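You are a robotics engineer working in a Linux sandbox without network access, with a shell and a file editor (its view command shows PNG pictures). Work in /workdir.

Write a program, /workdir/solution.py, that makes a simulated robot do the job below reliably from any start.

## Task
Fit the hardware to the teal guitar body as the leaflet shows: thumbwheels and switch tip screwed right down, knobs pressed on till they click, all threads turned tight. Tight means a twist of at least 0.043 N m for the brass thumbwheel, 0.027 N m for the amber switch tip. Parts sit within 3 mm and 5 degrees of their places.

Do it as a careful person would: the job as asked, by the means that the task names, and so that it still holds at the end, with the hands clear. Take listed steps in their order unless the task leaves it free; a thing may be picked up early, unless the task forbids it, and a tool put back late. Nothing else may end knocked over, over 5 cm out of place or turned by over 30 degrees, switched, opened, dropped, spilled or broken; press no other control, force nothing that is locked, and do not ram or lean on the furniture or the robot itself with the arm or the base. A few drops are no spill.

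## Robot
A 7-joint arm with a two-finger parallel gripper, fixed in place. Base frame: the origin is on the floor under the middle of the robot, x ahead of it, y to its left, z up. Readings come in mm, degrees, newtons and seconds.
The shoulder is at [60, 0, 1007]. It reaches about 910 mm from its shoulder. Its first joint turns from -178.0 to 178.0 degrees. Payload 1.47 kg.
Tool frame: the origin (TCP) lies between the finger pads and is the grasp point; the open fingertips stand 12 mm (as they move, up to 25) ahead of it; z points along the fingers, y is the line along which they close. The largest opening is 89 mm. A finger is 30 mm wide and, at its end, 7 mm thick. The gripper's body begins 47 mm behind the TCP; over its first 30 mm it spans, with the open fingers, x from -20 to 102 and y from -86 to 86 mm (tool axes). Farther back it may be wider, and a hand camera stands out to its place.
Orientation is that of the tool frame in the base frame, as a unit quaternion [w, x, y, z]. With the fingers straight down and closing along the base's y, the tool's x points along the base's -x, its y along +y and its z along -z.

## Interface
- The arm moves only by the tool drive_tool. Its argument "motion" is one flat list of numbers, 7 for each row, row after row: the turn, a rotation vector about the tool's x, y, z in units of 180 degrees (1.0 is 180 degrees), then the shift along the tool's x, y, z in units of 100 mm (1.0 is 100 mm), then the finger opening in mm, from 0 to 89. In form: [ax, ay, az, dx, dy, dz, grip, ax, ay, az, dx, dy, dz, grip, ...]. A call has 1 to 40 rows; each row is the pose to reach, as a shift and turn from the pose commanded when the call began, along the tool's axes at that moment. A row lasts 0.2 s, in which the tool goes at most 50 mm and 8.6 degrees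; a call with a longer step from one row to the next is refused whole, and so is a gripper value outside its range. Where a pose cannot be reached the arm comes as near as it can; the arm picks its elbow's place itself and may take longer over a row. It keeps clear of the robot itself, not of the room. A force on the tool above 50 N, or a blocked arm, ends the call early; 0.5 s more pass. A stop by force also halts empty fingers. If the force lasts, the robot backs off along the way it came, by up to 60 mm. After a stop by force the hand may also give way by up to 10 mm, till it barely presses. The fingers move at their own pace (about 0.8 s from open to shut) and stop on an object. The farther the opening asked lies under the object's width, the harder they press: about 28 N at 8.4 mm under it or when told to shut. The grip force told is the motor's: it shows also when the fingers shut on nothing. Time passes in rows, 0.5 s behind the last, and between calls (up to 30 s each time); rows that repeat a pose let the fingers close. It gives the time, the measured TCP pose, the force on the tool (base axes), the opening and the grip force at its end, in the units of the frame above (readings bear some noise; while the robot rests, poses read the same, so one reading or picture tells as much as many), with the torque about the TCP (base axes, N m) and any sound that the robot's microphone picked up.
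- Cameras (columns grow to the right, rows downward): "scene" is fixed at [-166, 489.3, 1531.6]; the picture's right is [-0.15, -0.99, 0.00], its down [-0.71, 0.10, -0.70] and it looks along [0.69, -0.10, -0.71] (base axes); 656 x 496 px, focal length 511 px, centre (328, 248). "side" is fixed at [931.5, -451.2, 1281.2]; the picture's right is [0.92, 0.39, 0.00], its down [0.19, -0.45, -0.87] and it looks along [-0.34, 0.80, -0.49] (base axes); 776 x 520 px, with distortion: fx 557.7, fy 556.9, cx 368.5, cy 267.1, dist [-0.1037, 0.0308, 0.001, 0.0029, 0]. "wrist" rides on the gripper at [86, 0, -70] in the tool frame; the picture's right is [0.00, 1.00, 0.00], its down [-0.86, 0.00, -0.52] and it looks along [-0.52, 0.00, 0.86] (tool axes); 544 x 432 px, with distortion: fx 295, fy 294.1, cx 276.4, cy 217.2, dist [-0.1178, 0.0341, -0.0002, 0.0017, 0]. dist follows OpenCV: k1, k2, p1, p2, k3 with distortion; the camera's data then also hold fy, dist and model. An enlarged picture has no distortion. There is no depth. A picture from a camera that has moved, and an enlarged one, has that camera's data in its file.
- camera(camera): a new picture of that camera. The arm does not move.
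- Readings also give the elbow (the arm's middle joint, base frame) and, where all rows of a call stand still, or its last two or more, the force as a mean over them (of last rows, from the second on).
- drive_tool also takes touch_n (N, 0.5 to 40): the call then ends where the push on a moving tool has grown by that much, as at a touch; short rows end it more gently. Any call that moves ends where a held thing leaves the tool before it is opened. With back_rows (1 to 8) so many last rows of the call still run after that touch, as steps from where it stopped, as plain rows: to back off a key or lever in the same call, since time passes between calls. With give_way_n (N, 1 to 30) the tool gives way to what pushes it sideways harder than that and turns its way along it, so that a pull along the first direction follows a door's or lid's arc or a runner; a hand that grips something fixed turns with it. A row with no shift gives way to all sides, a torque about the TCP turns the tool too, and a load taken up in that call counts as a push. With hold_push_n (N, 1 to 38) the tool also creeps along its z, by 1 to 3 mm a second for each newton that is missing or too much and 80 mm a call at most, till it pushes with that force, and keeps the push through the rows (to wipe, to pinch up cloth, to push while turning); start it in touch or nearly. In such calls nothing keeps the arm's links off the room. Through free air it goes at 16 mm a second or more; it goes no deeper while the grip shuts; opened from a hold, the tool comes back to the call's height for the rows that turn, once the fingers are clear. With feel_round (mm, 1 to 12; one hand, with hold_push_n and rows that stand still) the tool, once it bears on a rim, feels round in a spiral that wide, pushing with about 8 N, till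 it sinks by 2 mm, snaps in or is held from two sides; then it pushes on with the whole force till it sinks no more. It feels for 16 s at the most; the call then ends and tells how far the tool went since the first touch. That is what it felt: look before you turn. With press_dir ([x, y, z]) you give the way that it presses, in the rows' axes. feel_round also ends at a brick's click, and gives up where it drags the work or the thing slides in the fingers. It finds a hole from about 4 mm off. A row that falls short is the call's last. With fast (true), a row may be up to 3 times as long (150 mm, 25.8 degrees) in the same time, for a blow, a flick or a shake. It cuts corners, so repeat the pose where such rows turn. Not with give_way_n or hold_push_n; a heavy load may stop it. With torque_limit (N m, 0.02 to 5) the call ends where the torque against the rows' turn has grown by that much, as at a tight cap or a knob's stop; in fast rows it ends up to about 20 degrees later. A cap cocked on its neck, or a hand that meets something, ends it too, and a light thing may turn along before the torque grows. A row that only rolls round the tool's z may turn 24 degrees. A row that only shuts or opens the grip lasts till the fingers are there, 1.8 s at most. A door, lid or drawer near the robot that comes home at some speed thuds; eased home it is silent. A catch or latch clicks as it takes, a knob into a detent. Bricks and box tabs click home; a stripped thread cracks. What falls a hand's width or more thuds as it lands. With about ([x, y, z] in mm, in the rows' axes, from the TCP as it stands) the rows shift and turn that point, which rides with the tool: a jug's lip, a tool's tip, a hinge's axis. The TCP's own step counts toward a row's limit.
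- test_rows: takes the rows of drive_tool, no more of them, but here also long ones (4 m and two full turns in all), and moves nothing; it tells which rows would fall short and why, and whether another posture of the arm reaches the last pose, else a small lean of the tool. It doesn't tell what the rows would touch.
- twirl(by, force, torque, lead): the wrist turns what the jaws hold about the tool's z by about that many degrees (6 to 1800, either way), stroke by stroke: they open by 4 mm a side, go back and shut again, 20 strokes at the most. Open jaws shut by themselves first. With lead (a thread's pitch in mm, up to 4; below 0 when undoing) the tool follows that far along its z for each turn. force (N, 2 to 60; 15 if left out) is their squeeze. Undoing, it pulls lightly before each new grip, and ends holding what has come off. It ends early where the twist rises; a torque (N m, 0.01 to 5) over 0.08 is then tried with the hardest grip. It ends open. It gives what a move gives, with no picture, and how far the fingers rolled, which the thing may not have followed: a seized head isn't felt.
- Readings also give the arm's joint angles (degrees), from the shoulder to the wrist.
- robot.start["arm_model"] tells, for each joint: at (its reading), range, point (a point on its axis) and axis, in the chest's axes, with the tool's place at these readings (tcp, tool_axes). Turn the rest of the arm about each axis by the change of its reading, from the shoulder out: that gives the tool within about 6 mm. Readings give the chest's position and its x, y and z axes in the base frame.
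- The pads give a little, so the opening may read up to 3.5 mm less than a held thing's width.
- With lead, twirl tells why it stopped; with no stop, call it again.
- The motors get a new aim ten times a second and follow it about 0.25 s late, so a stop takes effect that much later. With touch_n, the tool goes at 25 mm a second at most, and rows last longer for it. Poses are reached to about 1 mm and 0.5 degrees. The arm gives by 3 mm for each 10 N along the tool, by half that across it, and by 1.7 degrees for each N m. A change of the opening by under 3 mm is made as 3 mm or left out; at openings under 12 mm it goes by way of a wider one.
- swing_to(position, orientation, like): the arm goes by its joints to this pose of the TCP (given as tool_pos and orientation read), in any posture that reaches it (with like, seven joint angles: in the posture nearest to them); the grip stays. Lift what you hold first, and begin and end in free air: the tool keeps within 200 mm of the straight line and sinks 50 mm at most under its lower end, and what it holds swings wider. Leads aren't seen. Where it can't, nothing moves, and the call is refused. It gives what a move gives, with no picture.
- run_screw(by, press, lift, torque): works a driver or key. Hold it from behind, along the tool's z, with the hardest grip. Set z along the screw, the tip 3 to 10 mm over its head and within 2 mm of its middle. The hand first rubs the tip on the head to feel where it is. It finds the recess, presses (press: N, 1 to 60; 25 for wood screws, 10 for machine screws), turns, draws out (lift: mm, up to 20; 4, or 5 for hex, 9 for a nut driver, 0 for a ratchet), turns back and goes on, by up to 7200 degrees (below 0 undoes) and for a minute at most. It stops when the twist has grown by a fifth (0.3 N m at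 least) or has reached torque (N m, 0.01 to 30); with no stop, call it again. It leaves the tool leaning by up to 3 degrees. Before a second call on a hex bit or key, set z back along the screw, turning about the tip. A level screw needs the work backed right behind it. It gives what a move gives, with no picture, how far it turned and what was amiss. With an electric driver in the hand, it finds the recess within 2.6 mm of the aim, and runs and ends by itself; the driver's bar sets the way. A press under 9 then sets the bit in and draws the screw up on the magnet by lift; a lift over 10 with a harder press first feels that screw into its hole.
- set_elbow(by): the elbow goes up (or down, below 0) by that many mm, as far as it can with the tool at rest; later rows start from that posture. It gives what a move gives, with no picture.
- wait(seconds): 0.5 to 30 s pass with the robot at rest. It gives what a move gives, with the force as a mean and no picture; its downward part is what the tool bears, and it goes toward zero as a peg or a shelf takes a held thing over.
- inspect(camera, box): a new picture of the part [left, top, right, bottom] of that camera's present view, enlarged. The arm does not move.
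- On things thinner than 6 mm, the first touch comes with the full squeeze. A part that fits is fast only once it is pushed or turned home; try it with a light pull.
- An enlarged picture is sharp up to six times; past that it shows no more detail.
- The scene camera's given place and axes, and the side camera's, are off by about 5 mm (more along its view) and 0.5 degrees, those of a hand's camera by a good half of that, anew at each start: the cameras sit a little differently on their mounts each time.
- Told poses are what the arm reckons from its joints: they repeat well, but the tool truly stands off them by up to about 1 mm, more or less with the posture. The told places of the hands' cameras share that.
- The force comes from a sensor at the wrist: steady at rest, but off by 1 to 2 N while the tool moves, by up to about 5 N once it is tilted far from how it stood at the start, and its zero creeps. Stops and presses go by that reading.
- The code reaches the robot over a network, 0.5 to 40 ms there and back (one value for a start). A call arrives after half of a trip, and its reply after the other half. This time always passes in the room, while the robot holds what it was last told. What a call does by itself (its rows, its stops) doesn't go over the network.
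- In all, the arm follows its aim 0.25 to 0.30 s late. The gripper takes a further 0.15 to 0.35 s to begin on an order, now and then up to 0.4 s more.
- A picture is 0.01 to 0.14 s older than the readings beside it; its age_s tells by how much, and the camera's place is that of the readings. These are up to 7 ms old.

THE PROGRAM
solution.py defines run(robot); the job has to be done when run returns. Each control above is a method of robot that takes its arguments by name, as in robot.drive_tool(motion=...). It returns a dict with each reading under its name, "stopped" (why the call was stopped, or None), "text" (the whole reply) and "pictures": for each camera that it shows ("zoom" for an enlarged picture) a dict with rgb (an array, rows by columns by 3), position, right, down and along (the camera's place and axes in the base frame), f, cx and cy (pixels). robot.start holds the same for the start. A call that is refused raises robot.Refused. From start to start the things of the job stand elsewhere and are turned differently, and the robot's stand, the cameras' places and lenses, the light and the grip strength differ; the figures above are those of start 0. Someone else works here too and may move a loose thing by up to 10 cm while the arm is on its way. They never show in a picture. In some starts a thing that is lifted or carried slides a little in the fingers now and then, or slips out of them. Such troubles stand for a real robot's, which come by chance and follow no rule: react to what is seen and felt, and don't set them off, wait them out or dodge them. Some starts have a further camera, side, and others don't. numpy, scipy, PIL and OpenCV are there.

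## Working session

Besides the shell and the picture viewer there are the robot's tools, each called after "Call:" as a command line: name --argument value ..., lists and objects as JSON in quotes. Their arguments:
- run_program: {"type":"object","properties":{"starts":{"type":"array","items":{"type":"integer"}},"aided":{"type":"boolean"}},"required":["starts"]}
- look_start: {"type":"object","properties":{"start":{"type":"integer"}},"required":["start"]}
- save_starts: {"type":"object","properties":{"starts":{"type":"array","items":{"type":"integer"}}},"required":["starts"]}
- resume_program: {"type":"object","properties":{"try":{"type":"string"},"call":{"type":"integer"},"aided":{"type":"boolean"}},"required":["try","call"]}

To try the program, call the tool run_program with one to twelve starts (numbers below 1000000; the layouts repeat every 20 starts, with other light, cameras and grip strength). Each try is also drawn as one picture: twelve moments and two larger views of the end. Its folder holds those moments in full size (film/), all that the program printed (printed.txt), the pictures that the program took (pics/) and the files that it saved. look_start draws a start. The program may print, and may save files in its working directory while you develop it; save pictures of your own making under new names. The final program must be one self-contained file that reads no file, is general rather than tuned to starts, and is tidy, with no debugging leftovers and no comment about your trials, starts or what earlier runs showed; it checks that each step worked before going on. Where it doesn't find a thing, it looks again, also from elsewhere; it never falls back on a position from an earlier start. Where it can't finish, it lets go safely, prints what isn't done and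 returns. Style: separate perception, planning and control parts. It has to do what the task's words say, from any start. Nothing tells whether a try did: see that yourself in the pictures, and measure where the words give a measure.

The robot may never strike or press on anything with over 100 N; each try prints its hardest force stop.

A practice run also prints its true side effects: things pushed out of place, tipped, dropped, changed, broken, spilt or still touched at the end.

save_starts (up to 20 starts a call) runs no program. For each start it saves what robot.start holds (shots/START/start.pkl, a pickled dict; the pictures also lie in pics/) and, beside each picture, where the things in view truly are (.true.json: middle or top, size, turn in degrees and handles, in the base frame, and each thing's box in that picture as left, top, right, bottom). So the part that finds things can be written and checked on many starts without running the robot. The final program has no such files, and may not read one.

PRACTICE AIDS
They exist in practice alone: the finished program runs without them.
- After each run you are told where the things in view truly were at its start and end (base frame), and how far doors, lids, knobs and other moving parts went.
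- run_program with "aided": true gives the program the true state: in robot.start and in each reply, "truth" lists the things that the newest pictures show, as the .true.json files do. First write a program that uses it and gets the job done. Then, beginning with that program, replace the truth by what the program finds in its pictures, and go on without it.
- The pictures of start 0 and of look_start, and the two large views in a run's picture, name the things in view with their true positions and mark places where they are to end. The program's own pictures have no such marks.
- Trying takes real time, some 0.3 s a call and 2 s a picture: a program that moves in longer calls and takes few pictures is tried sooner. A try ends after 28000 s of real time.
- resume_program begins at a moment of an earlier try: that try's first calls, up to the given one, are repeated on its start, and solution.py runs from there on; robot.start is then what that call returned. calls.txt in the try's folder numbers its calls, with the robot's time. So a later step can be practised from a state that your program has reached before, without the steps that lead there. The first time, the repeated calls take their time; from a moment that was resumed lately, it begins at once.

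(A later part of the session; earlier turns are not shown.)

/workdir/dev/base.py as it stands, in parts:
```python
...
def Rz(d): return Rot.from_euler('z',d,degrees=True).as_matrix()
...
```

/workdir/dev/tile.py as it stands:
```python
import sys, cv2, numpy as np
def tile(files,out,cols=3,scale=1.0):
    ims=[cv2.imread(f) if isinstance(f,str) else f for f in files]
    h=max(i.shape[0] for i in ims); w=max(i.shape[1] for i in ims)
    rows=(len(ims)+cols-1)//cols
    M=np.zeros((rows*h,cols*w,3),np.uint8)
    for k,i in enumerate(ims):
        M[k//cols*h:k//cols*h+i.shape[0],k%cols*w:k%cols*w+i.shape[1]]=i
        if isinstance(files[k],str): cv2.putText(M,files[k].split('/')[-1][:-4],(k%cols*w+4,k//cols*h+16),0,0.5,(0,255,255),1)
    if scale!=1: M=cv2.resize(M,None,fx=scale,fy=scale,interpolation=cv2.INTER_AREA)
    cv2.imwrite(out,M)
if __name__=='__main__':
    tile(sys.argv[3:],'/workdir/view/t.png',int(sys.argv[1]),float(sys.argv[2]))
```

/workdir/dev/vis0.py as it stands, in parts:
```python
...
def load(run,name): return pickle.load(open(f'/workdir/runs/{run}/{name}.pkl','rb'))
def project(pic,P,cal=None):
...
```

Call:
run_program --starts '[4]' --aided true

```text
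start 4: the program ran to its end; ended at 58 s after 75 calls; force stops 0; side effects: none; picture: runs/005_start4/film.png
truly, at the start (base frame, mm): teal guitar body middle [421.0, -123.0, 773.0], turned -88.0 degrees; black bridge pickup middle [490.0, -410.0, 761.0], turned -90.0 degrees; cream pickup ring middle [370.0, -410.0, 752.0], turned -90.0 degrees; gold neck pickup middle [536.0, -487.0, 761.0], turned 63.0 degrees; cream pickup ring middle [311.0, -531.0, 750.0], turned -47.0 degrees; six-saddle bridge middle [478.0, 219.0, 755.0], turned 3.0 degrees; black tailpiece middle [524.0, 222.0, 754.0], turned 3.0 degrees; white control plate middle [332.0, 212.0, 757.0], turned -87.0 degrees; brass thumbwheel middle [432.0, 257.0, 757.0], turned -87.0 degrees; black dome knob middle [383.0, 269.0, 757.0], turned -87.0 degrees; brass thumbwheel middle [436.0, 177.0, 757.0], turned -87.0 degrees; black dome knob middle [386.0, 215.0, 757.0], turned -87.0 degrees; amber switch tip middle [389.0, 160.0, 757.0], turned -87.0 degrees; guitar hardware leaflet middle [794.0, -158.0, 873.0], turned -84.0 degrees; pickup board middle [430.0, -450.0, 744.0], turned -90.0 degrees
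truly, at the end (base frame, mm): teal guitar body middle [421.0, -123.0, 773.0], turned -88.0 degrees; black bridge pickup middle [490.0, -410.0, 761.0], turned -90.0 degrees; cream pickup ring middle [370.0, -410.0, 752.0], turned -90.0 degrees; gold neck pickup middle [536.0, -487.0, 761.0], turned 63.0 degrees; cream pickup ring middle [311.0, -531.0, 750.0], turned -47.0 degrees; six-saddle bridge middle [478.0, 219.0, 755.0], turned 3.0 degrees; black tailpiece middle [524.0, 222.0, 754.0], turned 3.0 degrees; white control plate middle [332.0, 212.0, 757.0], turned -87.0 degrees; brass thumbwheel middle [432.0, 257.0, 757.0], turned -87.0 degrees; black dome knob middle [383.0, 269.0, 757.0], turned -87.0 degrees; brass thumbwheel middle [436.0, 177.0, 757.0], turned -87.0 degrees; black dome knob middle [386.0, 215.0, 757.0], turned -87.0 degrees; amber switch tip middle [389.0, 160.0, 757.0], turned -87.0 degrees; guitar hardware leaflet middle [794.0, -158.0, 873.0], turned -84.0 degrees
 88.9 0.0 q [12.8, -30.9, 9.1, 163.5, -23.1, 57.1, -57.5] stop None None []
     err [-0.97 -0.48 -0.09] [-0.08 -0.42  0.25]
  drive 1 {} t 22.7 p [312.7, 13.4, 880.2] F [-1.0, 1.5, 0.3] w 88.9 0.0 q [13.2, -32.5, 8.8, 162.5, -22.3, 59.5, -58.7] stop None None []
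     err [0.6 0.4 0.2] [0.16 0.   0.  ]
  drive 7 {} t 24.7 p [408.3, 270.0, 879.5] F [-1.2, 1.1, 0.6] w 88.9 0.0 q [23.6, 15.0, 24.6, 114.0, -24.1, 73.0, -31.8] stop None None []
     err [ 1.03 -0.11 -0.5 ] [ 0.09 -0.06 -0.41]
  drive 1 {} t 25.6 p [407.5, 269.4, 858.1] F [-0.8, 1.6, 0.2] w 88.9 0.0 q [23.8, 17.0, 24.2, 115.3, -25.5, 70.4, -30.7] stop None None []
     err [ 0.23 -0.71 -0.1 ] [-0.09  0.22  0.11]
  drive 12 {} t 29.9 p [418.7, -73.3, 899.8] F [-0.1, -0.3, -0.1] w 88.9 0.0 q [-6.5, -14.7, -4.9, 143.9, -1.7, 50.9, -12.3] stop None None []
     err [-0.56 -0.27 -0.2 ] [-0.    0.23  0.06]
  drive 1 {} t 30.6 p [419.8, -73.0, 900.0] F [0.0, -0.1, 0.0] w 88.9 0.0 q [-6.5, -14.5, -4.9, 143.7, -1.6, 50.9, -12.2] stop None None []
     err [1.1 0.3 0.2] [0. 0. 0.]
  drive 1 {} t 34.1 p [419.8, -72.9, 900.0] F [-0.1, -0.1, 0.0] w 60.1 0.0 q [-6.5, -14.5, -4.9, 143.8, -1.6, 50.9, -12.2] stop None None []
     err [0. 0. 0.] [0. 0. 0.]
  drive 1 {} t 37.5 p [419.8, -72.9, 900.0] F [-0.1, -0.1, 0.0] w 40.0 0.1 q [-6.5, -14.5, -4.9, 143.8, -1.6, 50.9, -12.2] stop None None []
     err [0.  0.1 0. ] [0. 0. 0.]
  drive 1 {} t 41.1 p [419.8, -72.9, 900.0] F [0.0, -0.2, 0.0] w 20.2 0.1 q [-6.5, -14.5, -4.9, 143.8, -1.6, 50.9, -12.2] stop None None []
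     err [0.  0.1 0. ] [0. 0. 0.]
  drive 1 {} t 44.4 p [419.8, -72.9, 900.0] F [0.0, -0.2, 0.0] w 10.1 0.1 q [-6.5, -14.5, -4.9, 143.8, -1.6, 50.9, -12.2] stop None None []
     err [0. 0. 0.] [0. 0. 0.]
  drive 1 {} t 47.6 p [419.8, -73.0, 900.0] F [-0.1, -0.3, 0.0] w 0.0 22.9 q [-6.5, -14.5, -4.9, 143.8, -1.6, 50.9, -12.2] stop None None []
     err [ 0.  -0.1  0. ] [0. 0. 0.]
  drive 5 {} t 51.2 p [418.5, -72.9, 1080.1] F [-0.2, 0.0, -0.1] w 0.0 22.8 q [-6.2, -21.8, -4.2, 119.8, -1.6, 82.0, -12.0] stop None None []
     err [-1.3   0.   -0.09] [ 0.   -0.11 -0.  ]
  drive 22 {} t 56.2 p [554.2, -145.6, 1080.3] F [-1.0, -0.5, 0.3] w 0.0 22.8 q [53.5, -27.1, -61.2, 117.8, -26.3, 52.3, -175.1] stop None None []
     err [ 0.46 -0.23  0.11] [-0.    0.04 -0.17]
  drive 1 {} t 57.0 p [554.0, -145.2, 1079.9] F [-0.9, -0.4, 0.3] w 0.0 23.1 q [54.6, -28.0, -61.8, 117.9, -27.4, 52.6, -174.7] stop None None []
     err [ 0.26  0.17 -0.29] [-0.01  0.04  0.41]
```

```bash
cd /workdir; d=$(ls -d runs/*|tail -1); grep -v -e '^  drive' -e '^     err' $d/printed.txt; ls $d/pics/*.png | xargs -n1 basename | tr '\n' ' '
```

```text
[-1.14844947e+01 -2.11298884e+01  9.31849186e-03  1.32456111e+02
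 -1.93839252e-03  6.86780540e+01 -1.35021950e+01]
000_scene.png 000_side.png 000_wrist.png 007_wrist.png 008_zoom.png 009_zoom.png 010_zoom.png 016_wrist.png 017_zoom.png 018_zoom.png 019_zoom.png 025_wrist.png 026_zoom.png 027_zoom.png 028_zoom.png 034_wrist.png 035_zoom.png 036_zoom.png 037_zoom.png 038_zoom.png 039_zoom.png 040_zoom.png 045_wrist.png 046_zoom.png 047_zoom.png 051_wrist.png 052_zoom.png 053_zoom.png 056_wrist.png 057_zoom.png 058_zoom.png 062_wrist.png 063_zoom.png 064_zoom.png 068_wrist.png 069_zoom.png 070_zoom.png 073_wrist.png 074_zoom.png 075_zoom.png 081_wrist.png 082_zoom.png 083_zoom.png 084_zoom.png 
```

```bash
cd /workdir/runs/005_start4/pics; python3 /workdir/dev/tile.py 3 1 008_zoom.png 009_zoom.png 010_zoom.png 018_zoom.png 019_zoom.png 028_zoom.png 035_zoom.png 036_zoom.png 037_zoom.png; cp /workdir/view/t.png /workdir/view/t1.png;  python3 /workdir/dev/tile.py 3 0.8 046_zoom.png 063_zoom.png 074_zoom.png 056_wrist.png 062_wrist.png 068_wrist.png 038_zoom.png 039_zoom.png 040_zoom.png; cp /workdir/view/t.png /workdir/view/t2.png; python3 /workdir/dev/tile.py 2 1 081_wrist.png 082_zoom.png 083_zoom.png 084_zoom.png
```

```text
(no output)
```

View /workdir/view/t1.png

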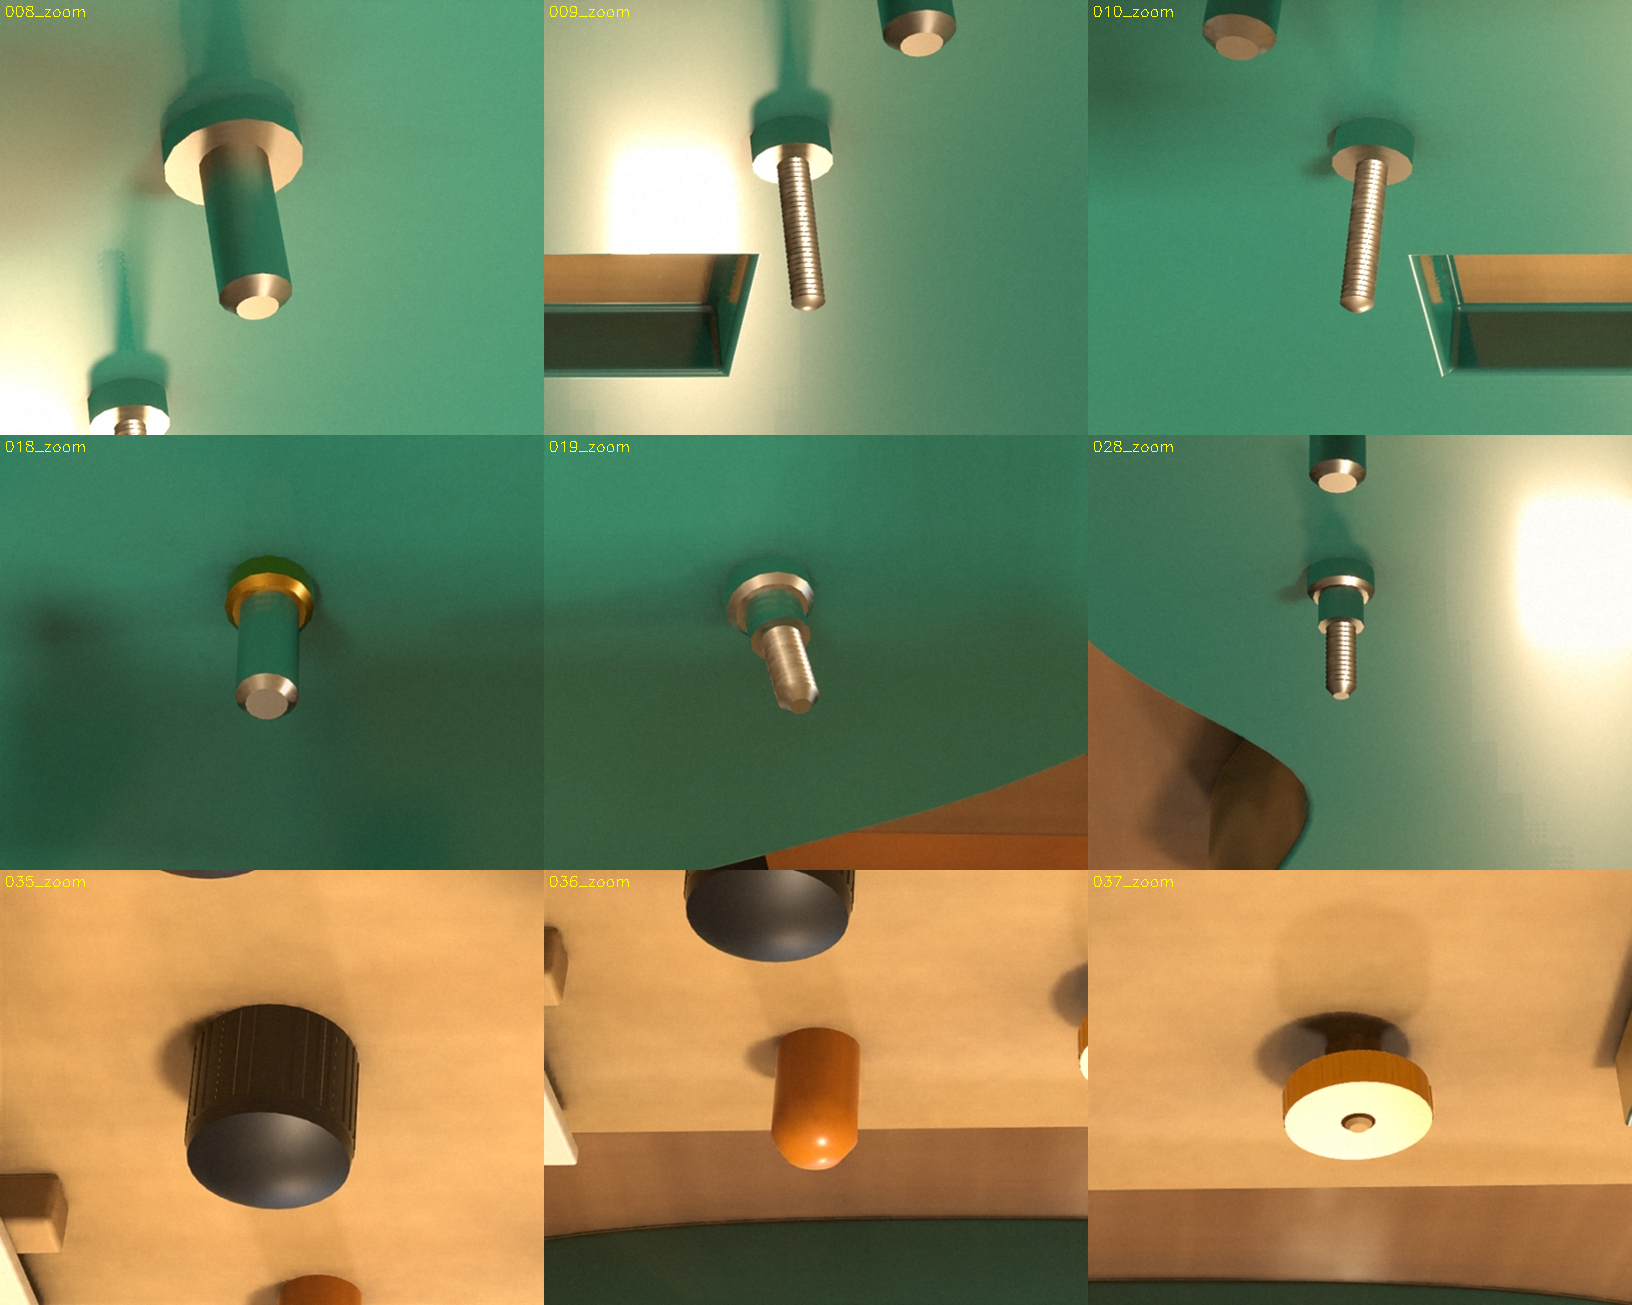

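View /workdir/view/t2.png

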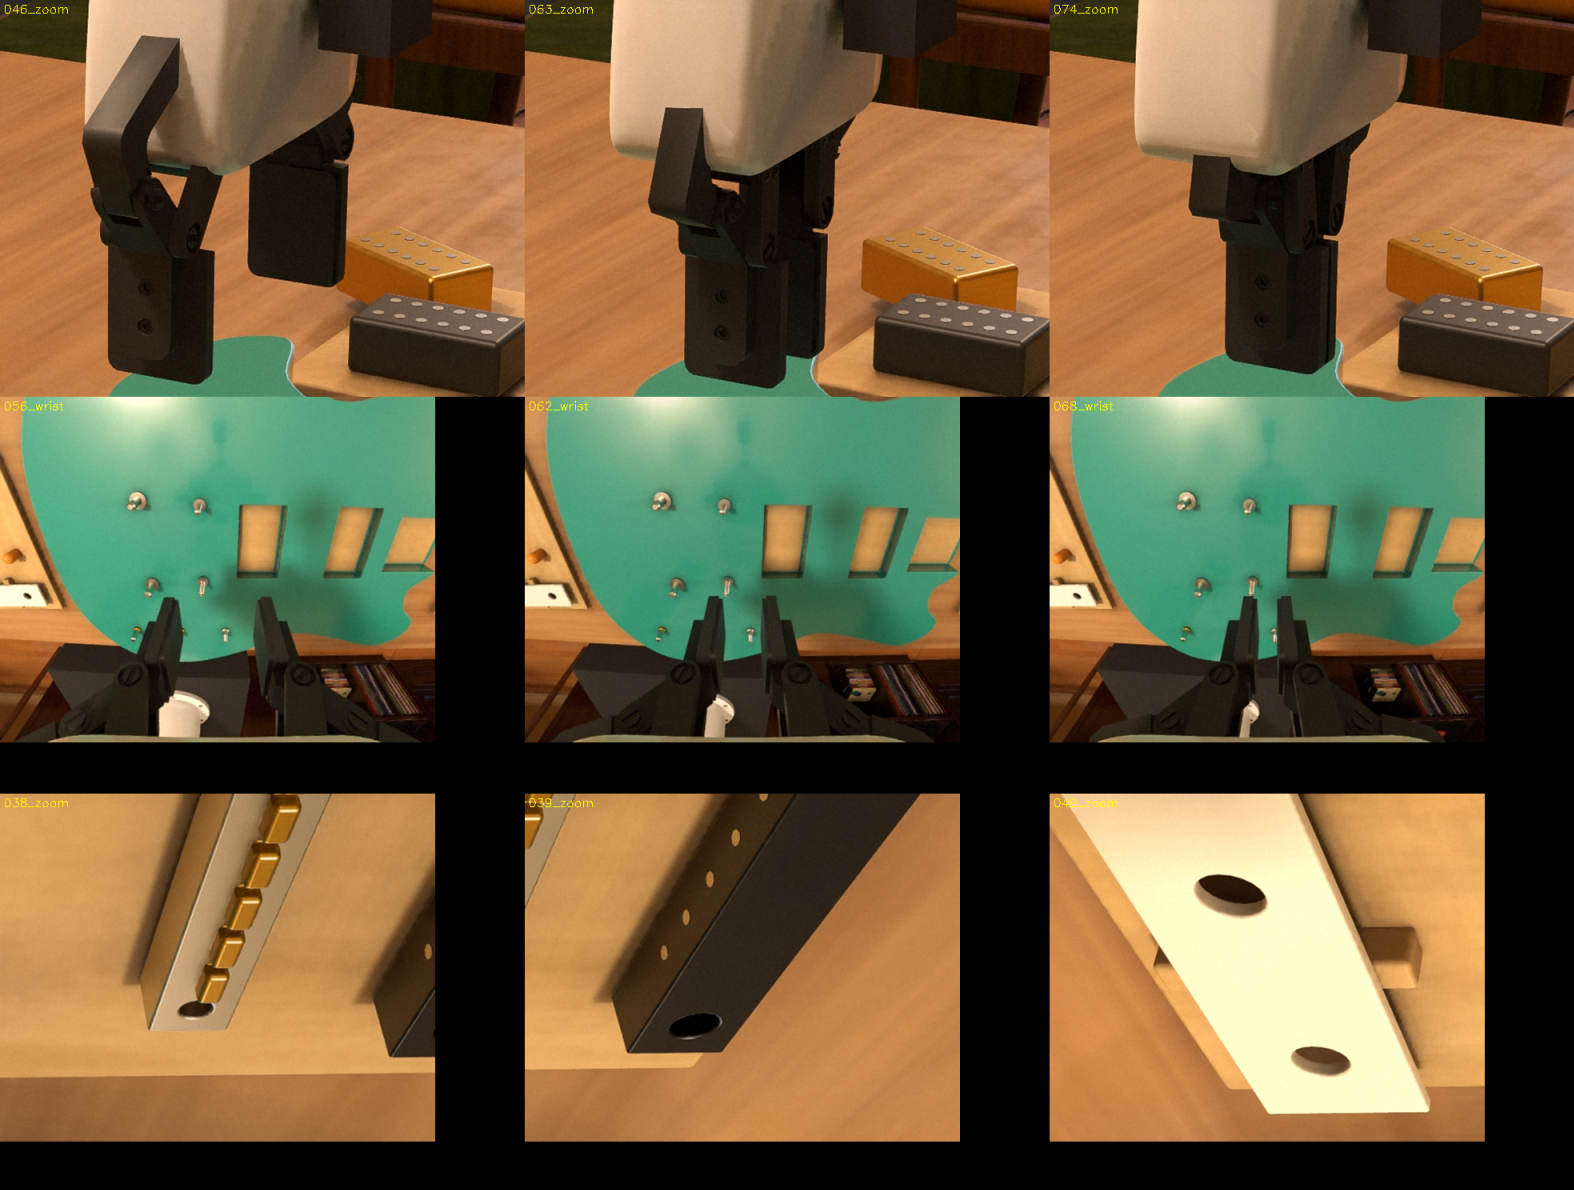

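View /workdir/view/t.png

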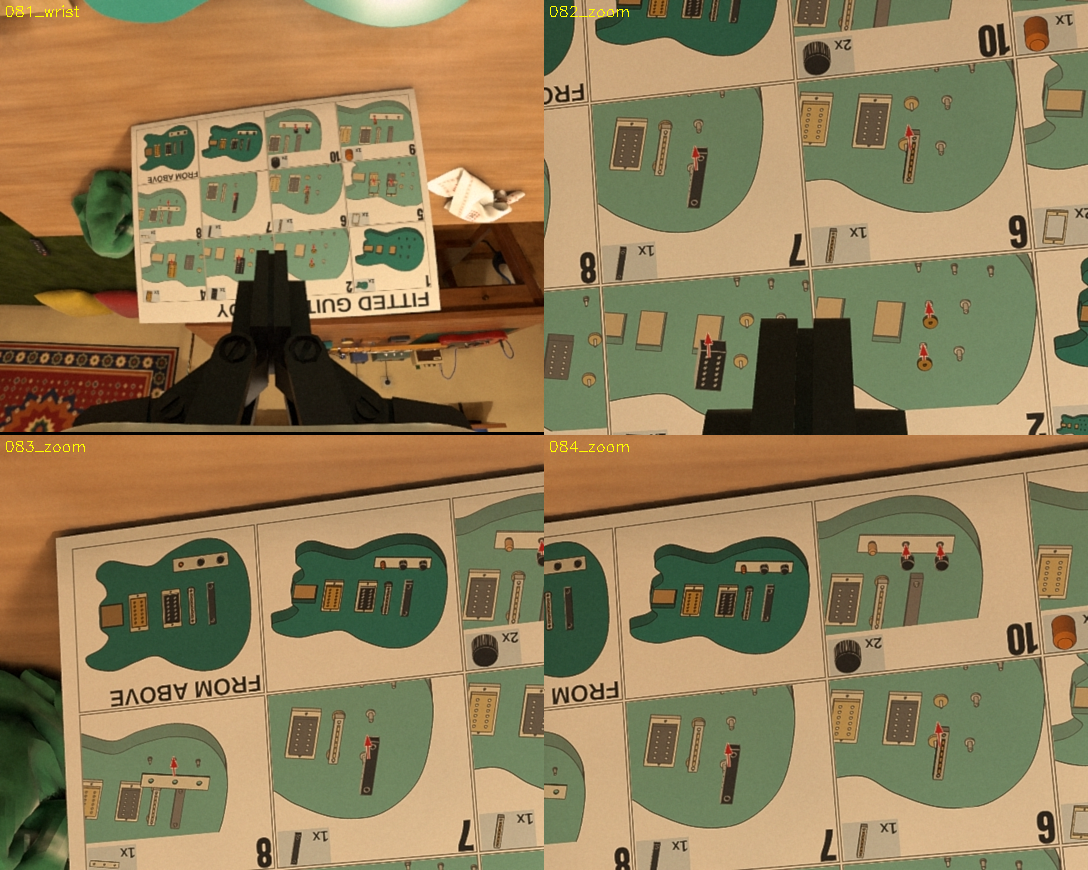

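```bash
cd /workdir; python3 - <<'EOF'
import pickle, numpy as np
for s in range(20):
    d=pickle.load(open(f'shots/{s}/start.pkl','rb'))
    w=d['pictures']['wrist']; sc=d['pictures']['scene']
    print(s,d['arm_model']['at'],w['f'],w['cx'],w['cy'],w['dist'][:2],sc['f'],'dist' in sc, np.round(sc['position']), np.round(np.median(w['rgb'].reshape(-1,3),0)))
EOF
```

```text
0 [57.38, -18.11, -37.59, 123.69, -11.47, 71.22, -154.93] 295.0 276.4 217.2 [-0.1178  0.0341] 511.1 False [-166.  489. 1532.] [101.  70.  27.]
1 [74.32, -49.92, -43.34, 119.09, -32.33, 99.86, -143.2] 295.0 276.4 217.2 [-0.1178  0.0341] 581.2 False [ -72.  616. 1372.] [150. 121.  73.]
2 [107.15, -4.72, 2.15, 100.8, 0.17, 83.92, -70.73] 295.0 276.4 217.2 [-0.1178  0.0341] 637.4 False [-478.  747. 1098.] [81. 62. 37.]
3 [93.48, -42.45, -62.81, 121.88, -37.28, 82.66, -136.06] 295.0 276.4 217.2 [-0.1178  0.0341] 595.2 False [-327.  749. 1281.] [109.  99.  56.]
4 [-58.07, -8.23, 33.25, 106.11, 4.56, 80.82, 154.22] 295.0 276.4 217.2 [-0.1178  0.0341] 611.0 False [  45.  670. 1188.] [162. 133.  80.]
5 [89.96, -33.88, -63.07, 110.89, -29.82, 86.6, -146.62] 295.0 276.4 217.2 [-0.1178  0.0341] 530.4 False [-246.  577. 1510.] [112.  92.  52.]
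6 [90.71, -35.64, -61.55, 116.36, -30.99, 83.63, -141.85] 295.0 276.4 217.2 [-0.1178  0.0341] 679.5 False [-324.  402. 1898.] [107.  94.  50.]
7 [96.06, -22.69, 1.13, 130.4, 0.49, 72.27, -83.02] 295.0 276.4 217.2 [-0.1178  0.0341] 624.2 False [ 202.  131. 1862.] [80. 70. 46.]
8 [49.07, -18.09, 0.83, 126.77, 0.28, 71.29, -130.23] 295.0 276.4 217.2 [-0.1178  0.0341] 463.3 False [ 174.   90. 1830.] [101. 108.  68.]
9 [79.2, -48.93, -48.06, 121.97, -34.23, 94.57, -140.03] 295.0 276.4 217.2 [-0.1178  0.0341] 523.3 False [-350.  568. 1393.] [98. 75. 43.]
10 [93.31, -8.31, 0.48, 108.9, 0.05, 79.39, -86.22] 295.0 276.4 217.2 [-0.1178  0.0341] 675.3 False [-490.  546. 1082.] [149. 118.  67.]
11 [52.77, -13.87, -17.7, 115.54, -4.31, 77.76, -143.57] 295.0 276.4 217.2 [-0.1178  0.0341] 604.2 False [-290.  492. 1482.] [100.  98.  59.]
12 [56.9, -19.97, -22.15, 121.74, -7.62, 77.0, -142.27] 295.0 276.4 217.2 [-0.1178  0.0341] 470.4 False [ 132.  159. 1792.] [143. 132.  83.]
13 [85.18, -44.04, -51.97, 122.9, -33.24, 88.15, -136.15] 295.0 276.4 217.2 [-0.1178  0.0341] 681.4 False [-186.  548. 1278.] [110. 103.  62.]
14 [86.79, -20.32, 1.03, 131.6, 0.3, 68.66, -92.59] 295.0 276.4 217.2 [-0.1178  0.0341] 527.0 False [ 263.   58. 1813.] [77. 72. 44.]
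15 [75.15, -1.24, 0.6, 105.3, 0.06, 75.85, -104.29] 295.0 276.4 217.2 [-0.1178  0.0341] 681.4 False [-586.  653. 1644.] [105. 109.  67.]
16 [82.51, -42.79, -59.02, 118.01, -35.7, 87.93, -146.67] 295.0 276.4 217.2 [-0.1178  0.0341] 563.2 False [-152.  525. 1419.] [106. 104.  70.]
17 [90.36, 6.61, 0.33, 90.02, -0.05, 83.4, -89.32] 295.0 276.4 217.2 [-0.1178  0.0341] 572.3 False [-370.  619. 1261.] [124.  84.  48.]
18 [80.25, -17.77, 0.18, 125.33, -0.13, 72.6, -99.46] 295.0 276.4 217.2 [-0.1178  0.0341] 508.2 False [-185.  912. 1457.] [101.  98.  58.]
19 [98.73, 10.72, 0.18, 92.1, -0.15, 77.1, -81.06] 295.0 276.4 217.2 [-0.1178  0.0341] 607.9 False [ 151.  216. 1822.] [153. 113.  68.]
```

```bash
cd /workdir; cat > dev/geo.py <<'EOF'
"""dev-only: parametric edge fitting to measure the geometry"""
from vis0 import *
from scipy.optimize import least_squares
from scipy.ndimage import gaussian_filter1d

def seg(a,b,n,n1,n2,kind=1):
    a,b=np.array(a,float),np.array(b,float); s=(np.arange(n)+.5)/n
    return dict(P=a+s[:,None]*(b-a),T=np.tile((b-a)/np.linalg.norm(b-a),(n,1)),N1=np.tile(n1,(n,1)).astype(float),N2=np.tile(n2,(n,1)).astype(float),K=np.full(n,kind))
def circ(c,r,n,n1,n2,kind=1):
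    a=(np.arange(n)+.5)/n*2*np.pi; u=np.stack([np.cos(a),np.sin(a),0*a],1); z=np.array([0,0,1.])
    return dict(P=np.array(c)+r*u,T=np.cross(z,u),N1=n1[0]*u+n1[1]*z,N2=n2[0]*u+n2[1]*z,K=np.full(n,kind))
def sil(c,p0,p1,eye,n):
    (r0,z0),(r1,z1)=p0,p1; nr,nz=z1-z0,r0-r1
    E=eye-np.array([c[0],c[1],0]); Er=np.hypot(*E[:2]); ph=np.arctan2(E[1],E[0])
    v=(r0-nz*(E[2]-z0)/nr)/Er; ok=abs(v)<1; d=np.arccos(np.clip(v,-1,1)); out=[]
    for a in (ph+d,ph-d):
        u=np.array([np.cos(a),np.sin(a)])
        out.append(seg([*(c[:2]+r0*u),z0],[*(c[:2]+r1*u),z1],n,[0,0,1],[0,0,1],1 if ok else -1))
    return out
def rect(c,w,l,z,n,inward=False,bottom=False,m=1.5):
    out=[]; s=-1 if inward else 1; up=[0,0,-1] if bottom else [0,0,1]
    for sx in (-1,1):
        out.append(seg([c[0]+sx*w/2,c[1]-l/2+m,z],[c[0]+sx*w/2,c[1]+l/2-m,z],n[1],up,[s*sx,0,0]))
        out.append(seg([c[0]-w/2+m,c[1]+sx*l/2,z],[c[0]+w/2-m,c[1]+sx*l/2,z],n[0],up,[0,s*sx,0]))
    return out
def cat(L): return {k:np.concatenate([l[k] for l in L]) for k in L[0]}
def visible(E,eye,cyl=()):
    d=eye-E['P']; f1=(d*E['N1']).sum(1)>0; f2=(d*E['N2']).sum(1)>0
    v=np.where(E['K']==1,f1|f2,np.where(E['K']==0,f1!=f2,np.where(E['K']==2,f1&f2,False)))
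    for (x,y,r,z0,z1) in cyl:
        P=E['P']; t0=np.clip((z0-P[:,2])/d[:,2],0,1); t1=np.clip((z1-P[:,2])/d[:,2],0,1)
        o=P[:,:2]-[x,y]; t=np.clip(-(o*d[:,:2]).sum(1)/(d[:,:2]**2).sum(1),t0,t1)
        v&=~((t1>t0+1e-6)&(np.linalg.norm(o+t[:,None]*d[:,:2],axis=1)<r))
    return v
def edges(img,uv,nrm,L,sig=1.0):
    s=np.arange(-L-3,L+3.01,0.5); tn=np.stack([-nrm[:,1],nrm[:,0]],1); prof=0
    for o in (-1.5,-.5,.5,1.5):
        q=(uv[:,None]+s[None,:,None]*nrm[:,None]+o*tn[:,None]).astype(np.float32)
        prof=prof+cv2.remap(img,q[...,0],q[...,1],cv2.INTER_LINEAR,borderMode=cv2.BORDER_REPLICATE)/4
    g=np.linalg.norm(gaussian_filter1d(prof,2*sig,axis=1,order=1),axis=2)*2
    pk=np.zeros_like(g,bool); pk[:,1:-1]=(g[:,1:-1]>g[:,:-2])&(g[:,1:-1]>=g[:,2:])
    sc=np.where(pk&(abs(s)<=L),g*np.exp(-.5*(s/(0.7*L))**2),0); i=sc.argmax(1).clip(1,len(s)-2); r=np.arange(len(i))
    a,b,c=g[r,i-1],g[r,i],g[r,i+1]; off=s[i]+0.25*(a-c)/np.minimum(a-2*b+c,-1e-6)
    return off,np.where(sc.max(1)>0,b,0)
def pose(x): return Rot.from_rotvec([x[3],x[4],0],degrees=True).as_matrix()@Rz(x[5]),np.array(x[:3])
def fit(views,build,x0,free,sched,sigma={},tag='g',show=None):
    """x0: dict name->value(s); build(x,eye_world,iv)-> list of (E,cyl,R,t)"""
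    x={k:np.atleast_1d(np.array(v,float)) for k,v in x0.items()}; xs={k:v.copy() for k,v in x.items()}
    def pack(x): return np.concatenate([x[k] for k in free])
    def unpack(v):
        y=dict(x); i=0
        for k in free: y[k]=v[i:i+len(x[k])]; i+=len(x[k])
        return y
    def cal(x,iv): return x['cal']+x.get(f'd{iv}',0)
    def eye_of(pic,c): return pic['position']+c[3:6]@np.array([pic['right'],pic['down'],pic['along']])
    for Lmm in sched:
        obs=[]
        for iv,pic in enumerate(views):
            c=cal(x,iv); eye=eye_of(pic,c); img=pic['rgb'].astype(np.float32); h,w=img.shape[:2]
            for io,(E,cyl,R,t) in enumerate(build(x,eye)):
                P=E['P']@R.T+t; uv=project(pic,P,c); tv=project(pic,P+0.1*E['T']@R.T,c)-uv
                tv/=np.linalg.norm(tv,axis=1)[:,None]+1e-12; nrm=np.stack([-tv[:,1],tv[:,0]],1)
                dep=(P-eye)@pic['along']
                v=visible(E,R.T@(eye-t),cyl)&(dep>30)&(uv[:,0]>5)&(uv[:,0]<w-5)&(uv[:,1]>5)&(uv[:,1]<h-5)
                if v.sum()<3: continue
                sc=pic['f']/np.median(dep[v]); off,mag=edges(img,uv[v],nrm[v],max(1.5,Lmm*sc))
                idx=np.nonzero(v)[0]; g=mag>4
                obs.append((iv,io,idx[g],uv[v][g]+off[g,None]*nrm[v][g],nrm[v][g],sc,eye))
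        def res(v,split=False):
            y=unpack(v); out=[]; cache={}
            for iv,io,idx,q,n,sc,eye in obs:
                if iv not in cache: cache[iv]=build(y,eye)
                E,cyl,R,t=cache[iv][io]
                out.append(((project(views[iv],E['P'][idx]@R.T+t,cal(y,iv))-q)*n).sum(1)/sc)
            if split: return out
            sca=max(0.1,Lmm/4)
            r=np.concatenate(out)/sca; r=np.sign(r)*np.sqrt(np.log1p(r*r))
            return np.concatenate([r]+[(y[k]-xs[k])/np.array(sigma.get(k,5.)) for k in free])
        x=unpack(least_squares(res,pack(x),max_nfev=6,x_scale='jac').x)
        r=res(pack(x),True); print(Lmm,'median',np.median(abs(np.concatenate(r))).round(3),len(np.concatenate(r)),flush=True)
    ims=[]
    for iv,pic in enumerate(views):
        if show is not None and iv not in show: continue
        im=pic['rgb'][:,:,::-1].copy(); c=cal(x,iv); eye=eye_of(pic,c)
        for E,cyl,R,t in build(x,eye):
            v=visible(E,R.T@(eye-t),cyl); P=E['P'][v]@R.T+t; P=P[(P-eye)@pic['along']>30]
            for u in project(pic,P,c):
                if abs(u).max()<2000: cv2.circle(im,(int(u[0]*16),int(u[1]*16)),12,(255,0,255),-1,cv2.LINE_AA,4)
        ims.append(im)
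    tile(ims,f'/workdir/view/{tag}.png',3)
    for k in free: print(k,np.round(x[k],2))
    return x
EOF
cat > dev/g1.py <<'EOF'
from geo import *
V=[load('004_start4',f'v{k}')['pic'] for k in (1,3,5,7,9,11,13)]+[load('005_start4',f'v{k}')['pic'] for k in (1,2,3,5,6,7,9,10,11)]
def build(x,eye):
    R,t=pose(x['body']); e=R.T@(eye-t); L=[]; cyl=[]
    w,l=x['cav']
    for cx in (-15.5,x['neckx'][0]): L+=rect([cx,0],w,l,0,(10,18),True)
    a,b=x['pocket']; L+=[seg([a,-b+2,0],[a,b-2,0],12,[0,0,1],[1,0,0])]+[seg([a+2,s*b,0],[a+45,s*b,0],10,[0,0,1],[0,-s,0]) for s in (-1,1)]
    for s in (-1,1):
        X,Y,rc,hc,r,h=x['post']; c=np.array([X,s*Y])
        L+=[circ([*c,hc],rc,20,(0,1),(1,0))]+sil(c,(r,hc+2),(r,18),e,8)+[circ([*c,h],r,12,(1,1),(1,0),0)]; cyl.append((*c,r+.3,hc,h-3) if False else (*c,r-.05,hc,22))
        X,Y,rc,hc,r,h,rt,ht=x['stud']; c=np.array([X,s*Y])
        L+=[circ([*c,hc],rc,24,(0,1),(1,0)),circ([*c,h],r,16,(1,1),(1,0)),circ([*c,ht],rt,12,(1,1),(0,1))]; cyl.append((*c,r-.05,hc,h))
    Y,X0,X1,X2=x['ctl']
    for X in (X0,X1):
        rc,hc,r,h,rt,ht=x['pot']; c=np.array([X,Y])
        L+=[circ([*c,hc],rc,20,(1,1),(1,0)),circ([*c,h],r,16,(1,1),(1,0)),circ([*c,ht],rt,12,(1,1),(0,1))]; cyl.append((*c,r-.05,hc,h))
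    c=np.array([X2,Y]); rs,hs,r,h,rt,ht=x['sw']
    L+=[circ([*c,hc],rc,20,(1,1),(1,0)),circ([*c,hs],rs,16,(0,1),(1,0)),circ([*c,h],r,12,(1,1),(1,0),0),circ([*c,ht],rt,8,(1,1),(0,1))]+sil(c,(r,hs+1),(r,h-1),e,6); cyl+=[(*c,r-.05,hc,h),(*c,rs-.05,0,hs-.1)]
    return [(cat(L),cyl,R,t)]
x0=dict(cal=[0]*6,body=[421,-123,784,0,0,-88],cav=[39.6,71.6],neckx=68,pocket=[107,28],post=[-67,37,5,3,2,21],stud=[-116,41,7,3,3.5,21,2.2,22],ctl=[-103,-144,-94,-44],pot=[4.5,2,3,16,2.1,17],sw=[3,8,2,17,1,18])
sg=dict(cal=[.3,.3,.3,3,3,3],body=[3,3,3,.1,.1,2])
for i in range(len(V)): x0[f'd{i}']=[0]*6; sg[f'd{i}']=[.02,.02,.02,.2,.2,.2]
if __name__=='__main__':
    x=fit(V[:7],build,x0,['cal','body'],[5,3,2,1],sg)
    x=fit(V,build,x,['cal','body','cav','neckx','pocket','post','stud','ctl','pot','sw'],[1.5,1,1,.7,.5,.5],sg,show=[0,1,3,7,8,9,11,12,15])
    pickle.dump(x,open('g1.pkl','wb'))
EOF
cd dev; time python3 g1.py
```

```text
5 median 0.833 1669
3 median 0.656 1708
2 median 0.561 1657
1 median 0.333 1391
cal [ 0.77 -0.48  0.13  3.47  3.86 -3.18]
body [ 4.2039e+02 -1.2573e+02  7.8289e+02  2.2000e-01  4.4000e-01 -8.8330e+01]
1.5 median 0.233 2032
1 median 0.14 2163
1 median 0.112 2236
0.7 median 0.091 2191
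0.5 median 0.084 2201
0.5 median 0.083 2201
cal [-0.06 -0.19  0.41  2.44 -0.66 -3.03]
body [ 4.2099e+02 -1.2615e+02  7.8172e+02  2.0000e-02  5.0000e-02 -8.8410e+01]
cav [40.08 71.95]
neckx [69.39]
pocket [109.31  28.49]
post [-67.47  37.04   5.02   4.69   1.98  20.27]
stud [-117.56   41.01    6.99    3.55    3.43   19.91    1.99   21.5 ]
ctl [-104.86 -145.55  -95.52  -44.95]
pot [ 4.45  3.35  2.94 16.54  1.98 17.67]
sw [ 2.21  9.11  1.14 16.84  0.   17.87]
real	0m55.936s
user	0m58.388s
sys	0m0.325s
```

View /workdir/view/g.png

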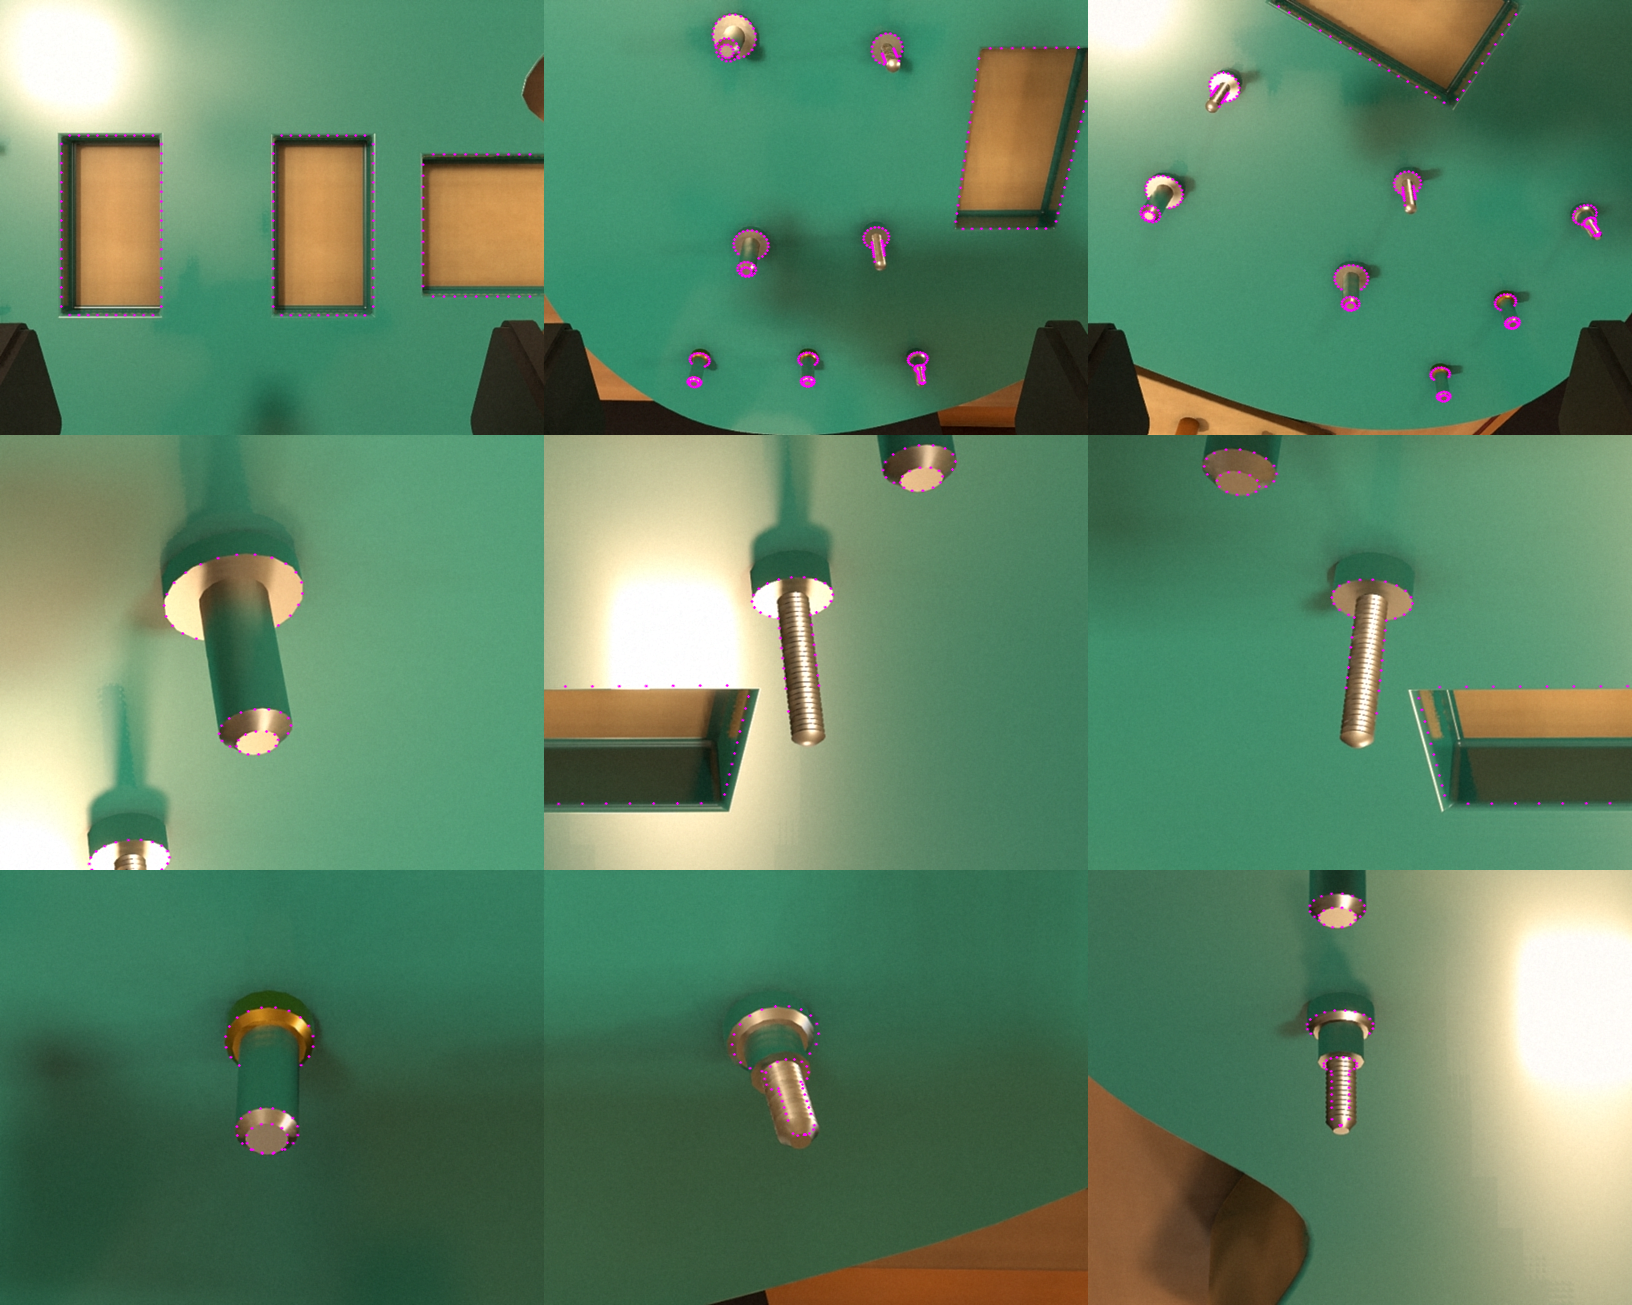

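```bash
cd /workdir; cat > dev/g1.py <<'EOF'
from geo import *
V=[load('004_start4',f'v{k}')['pic'] for k in (1,3,5,7,9,11,13)]+[load('005_start4',f'v{k}')['pic'] for k in (1,2,3,5,6,7,9,10,11)]
def side(c,w,l,z,n,na,nb,kind,m=3):
    out=[]
    for s in (-1,1):
        f=lambda q,ax: [ -s*q[0]*(ax==0), -s*q[0]*(ax==1), q[1]]
        out.append(seg([c[0]+s*w/2,c[1]-l/2+m,z],[c[0]+s*w/2,c[1]+l/2-m,z],n[1],f(na,0),f(nb,0),kind))
        out.append(seg([c[0]-w/2+m,c[1]+s*l/2,z],[c[0]+w/2-m,c[1]+s*l/2,z],n[0],f(na,1),f(nb,1),kind))
    return out
def build(x,eye):
    R,t=pose(x['body']); e=R.T@(eye-t); L=[]; cyl=[]
    w,l,b=x['cav']
    for cx in (0,85):
        L+=side([cx,0],w,l,-b,(10,18),(1,1),(1,0),0)+side([cx,0],w+2*b,l+2*b,0,(10,18),(1,1),(0,1),0)
        fw,fl,fz=x['floor']; L+=side([cx,0],fw,fl,fz,(6,10),(1,0),(1,0.02),2,10)
    for s in (-1,1):
        rc,hc,r,h,rt,ht=x['post']; c=np.array([-52,s*37])
        L+=[circ([*c,hc],rc,20,(0,1),(1,0))]+sil(c,(r,hc+2),(r,21),e,8)+[circ([*c,h],r,12,(1,1),(1,0),0),circ([*c,ht],rt,8,(1,1),(0,1),0)]; cyl.append((*c,r-.05,hc,22))
        rc,hc,r,h,rt,ht=x['stud']; c=np.array([-102,s*41])
        L+=[circ([*c,hc],rc,24,(0,1),(1,0)),circ([*c,h],r,16,(1,1),(1,0)),circ([*c,ht],rt,12,(1,1),(0,1))]; cyl.append((*c,r-.05,hc,h))
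    Y,X0,X1,X2=x['ctl']
    for X in (X0,X1):
        rc,hc,r,h,rt,ht=x['pot']; c=np.array([X,Y])
        L+=[circ([*c,hc],rc,20,(1,1),(1,0)),circ([*c,h],r,16,(1,1),(1,0)),circ([*c,ht],rt,12,(1,1),(0,1))]; cyl.append((*c,r-.05,hc,h))
    c=np.array([X2,Y]); rs,hs,r,h,rt,ht=x['sw']
    L+=[circ([*c,hc],rc,20,(1,1),(1,0)),circ([*c,hs],rs,16,(0,1),(1,0)),circ([*c,h],r,12,(1,1),(1,0),0),circ([*c,ht],rt,8,(1,1),(0,1))]+sil(c,(r,hs+1),(r,h-1),e,6); cyl+=[(*c,r-.05,hc,h),(*c,rs-.05,0,hs-.1)]
    return [(cat(L),cyl,R,t)]
x0=dict(cal=[-0.06,-0.19,0.41,2.44,-0.66,-3.03],body=[420.56,-110.66,782.3,0,0,-88.4],cav=[40,72,.7],floor=[38,70,-16],post=[5,4,2,23,.8,24],stud=[7,3,3.5,19.4,2,21],ctl=[-105,-130,-80,-30],pot=[4.5,2.8,3,16,2,17],sw=[3,8,2,17.5,1,19])
sg=dict(cal=[.3,.3,.3,3,3,3],body=[3,3,3,.1,.1,2])
if __name__=='__main__':
    x=fit(V,build,x0,['cal','body','floor'],[1.5,1],sg)
    x=fit(V,build,x,['cal','body','cav','floor','post','stud','ctl','pot','sw'],[.7,.5,.5,.4],sg,show=[0,1,3,7,8,9,11,12,15])
    pickle.dump(x,open('g1.pkl','wb'))
EOF
cd dev; time python3 g1.py
```

```text
1.5 median 0.107 1956
1 median 0.093 1947
cal [-0.02 -0.2   0.42  2.5  -0.42 -3.3 ]
body [ 4.2062e+02 -1.1064e+02  7.8266e+02 -1.0000e-01  5.0000e-02 -8.8420e+01]
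floor [ 35.73  67.83 -12.17]
0.7 median 0.07 1909
0.5 median 0.065 1909
0.5 median 0.065 1908
0.4 median 0.063 1903
cal [-0.05 -0.19  0.41  2.44 -0.6  -3.09]
body [ 4.2063e+02 -1.1064e+02  7.8318e+02 -1.4000e-01  1.0000e-02 -8.8380e+01]
cav [39.75 71.6   1.78]
floor [ 35.79  67.89 -12.95]
post [ 5.01  3.47  1.99 22.54  1.75 22.99]
stud [ 6.99  2.44  3.43 18.81  1.99 20.4 ]
ctl [-104.85 -130.07  -80.05  -30.05]
pot [ 4.47  2.37  2.95 15.5   1.98 16.61]
sw [ 2.96  7.66  2.01 16.32  1.   17.66]
real	0m48.388s
user	0m50.018s
sys	0m0.213s
```

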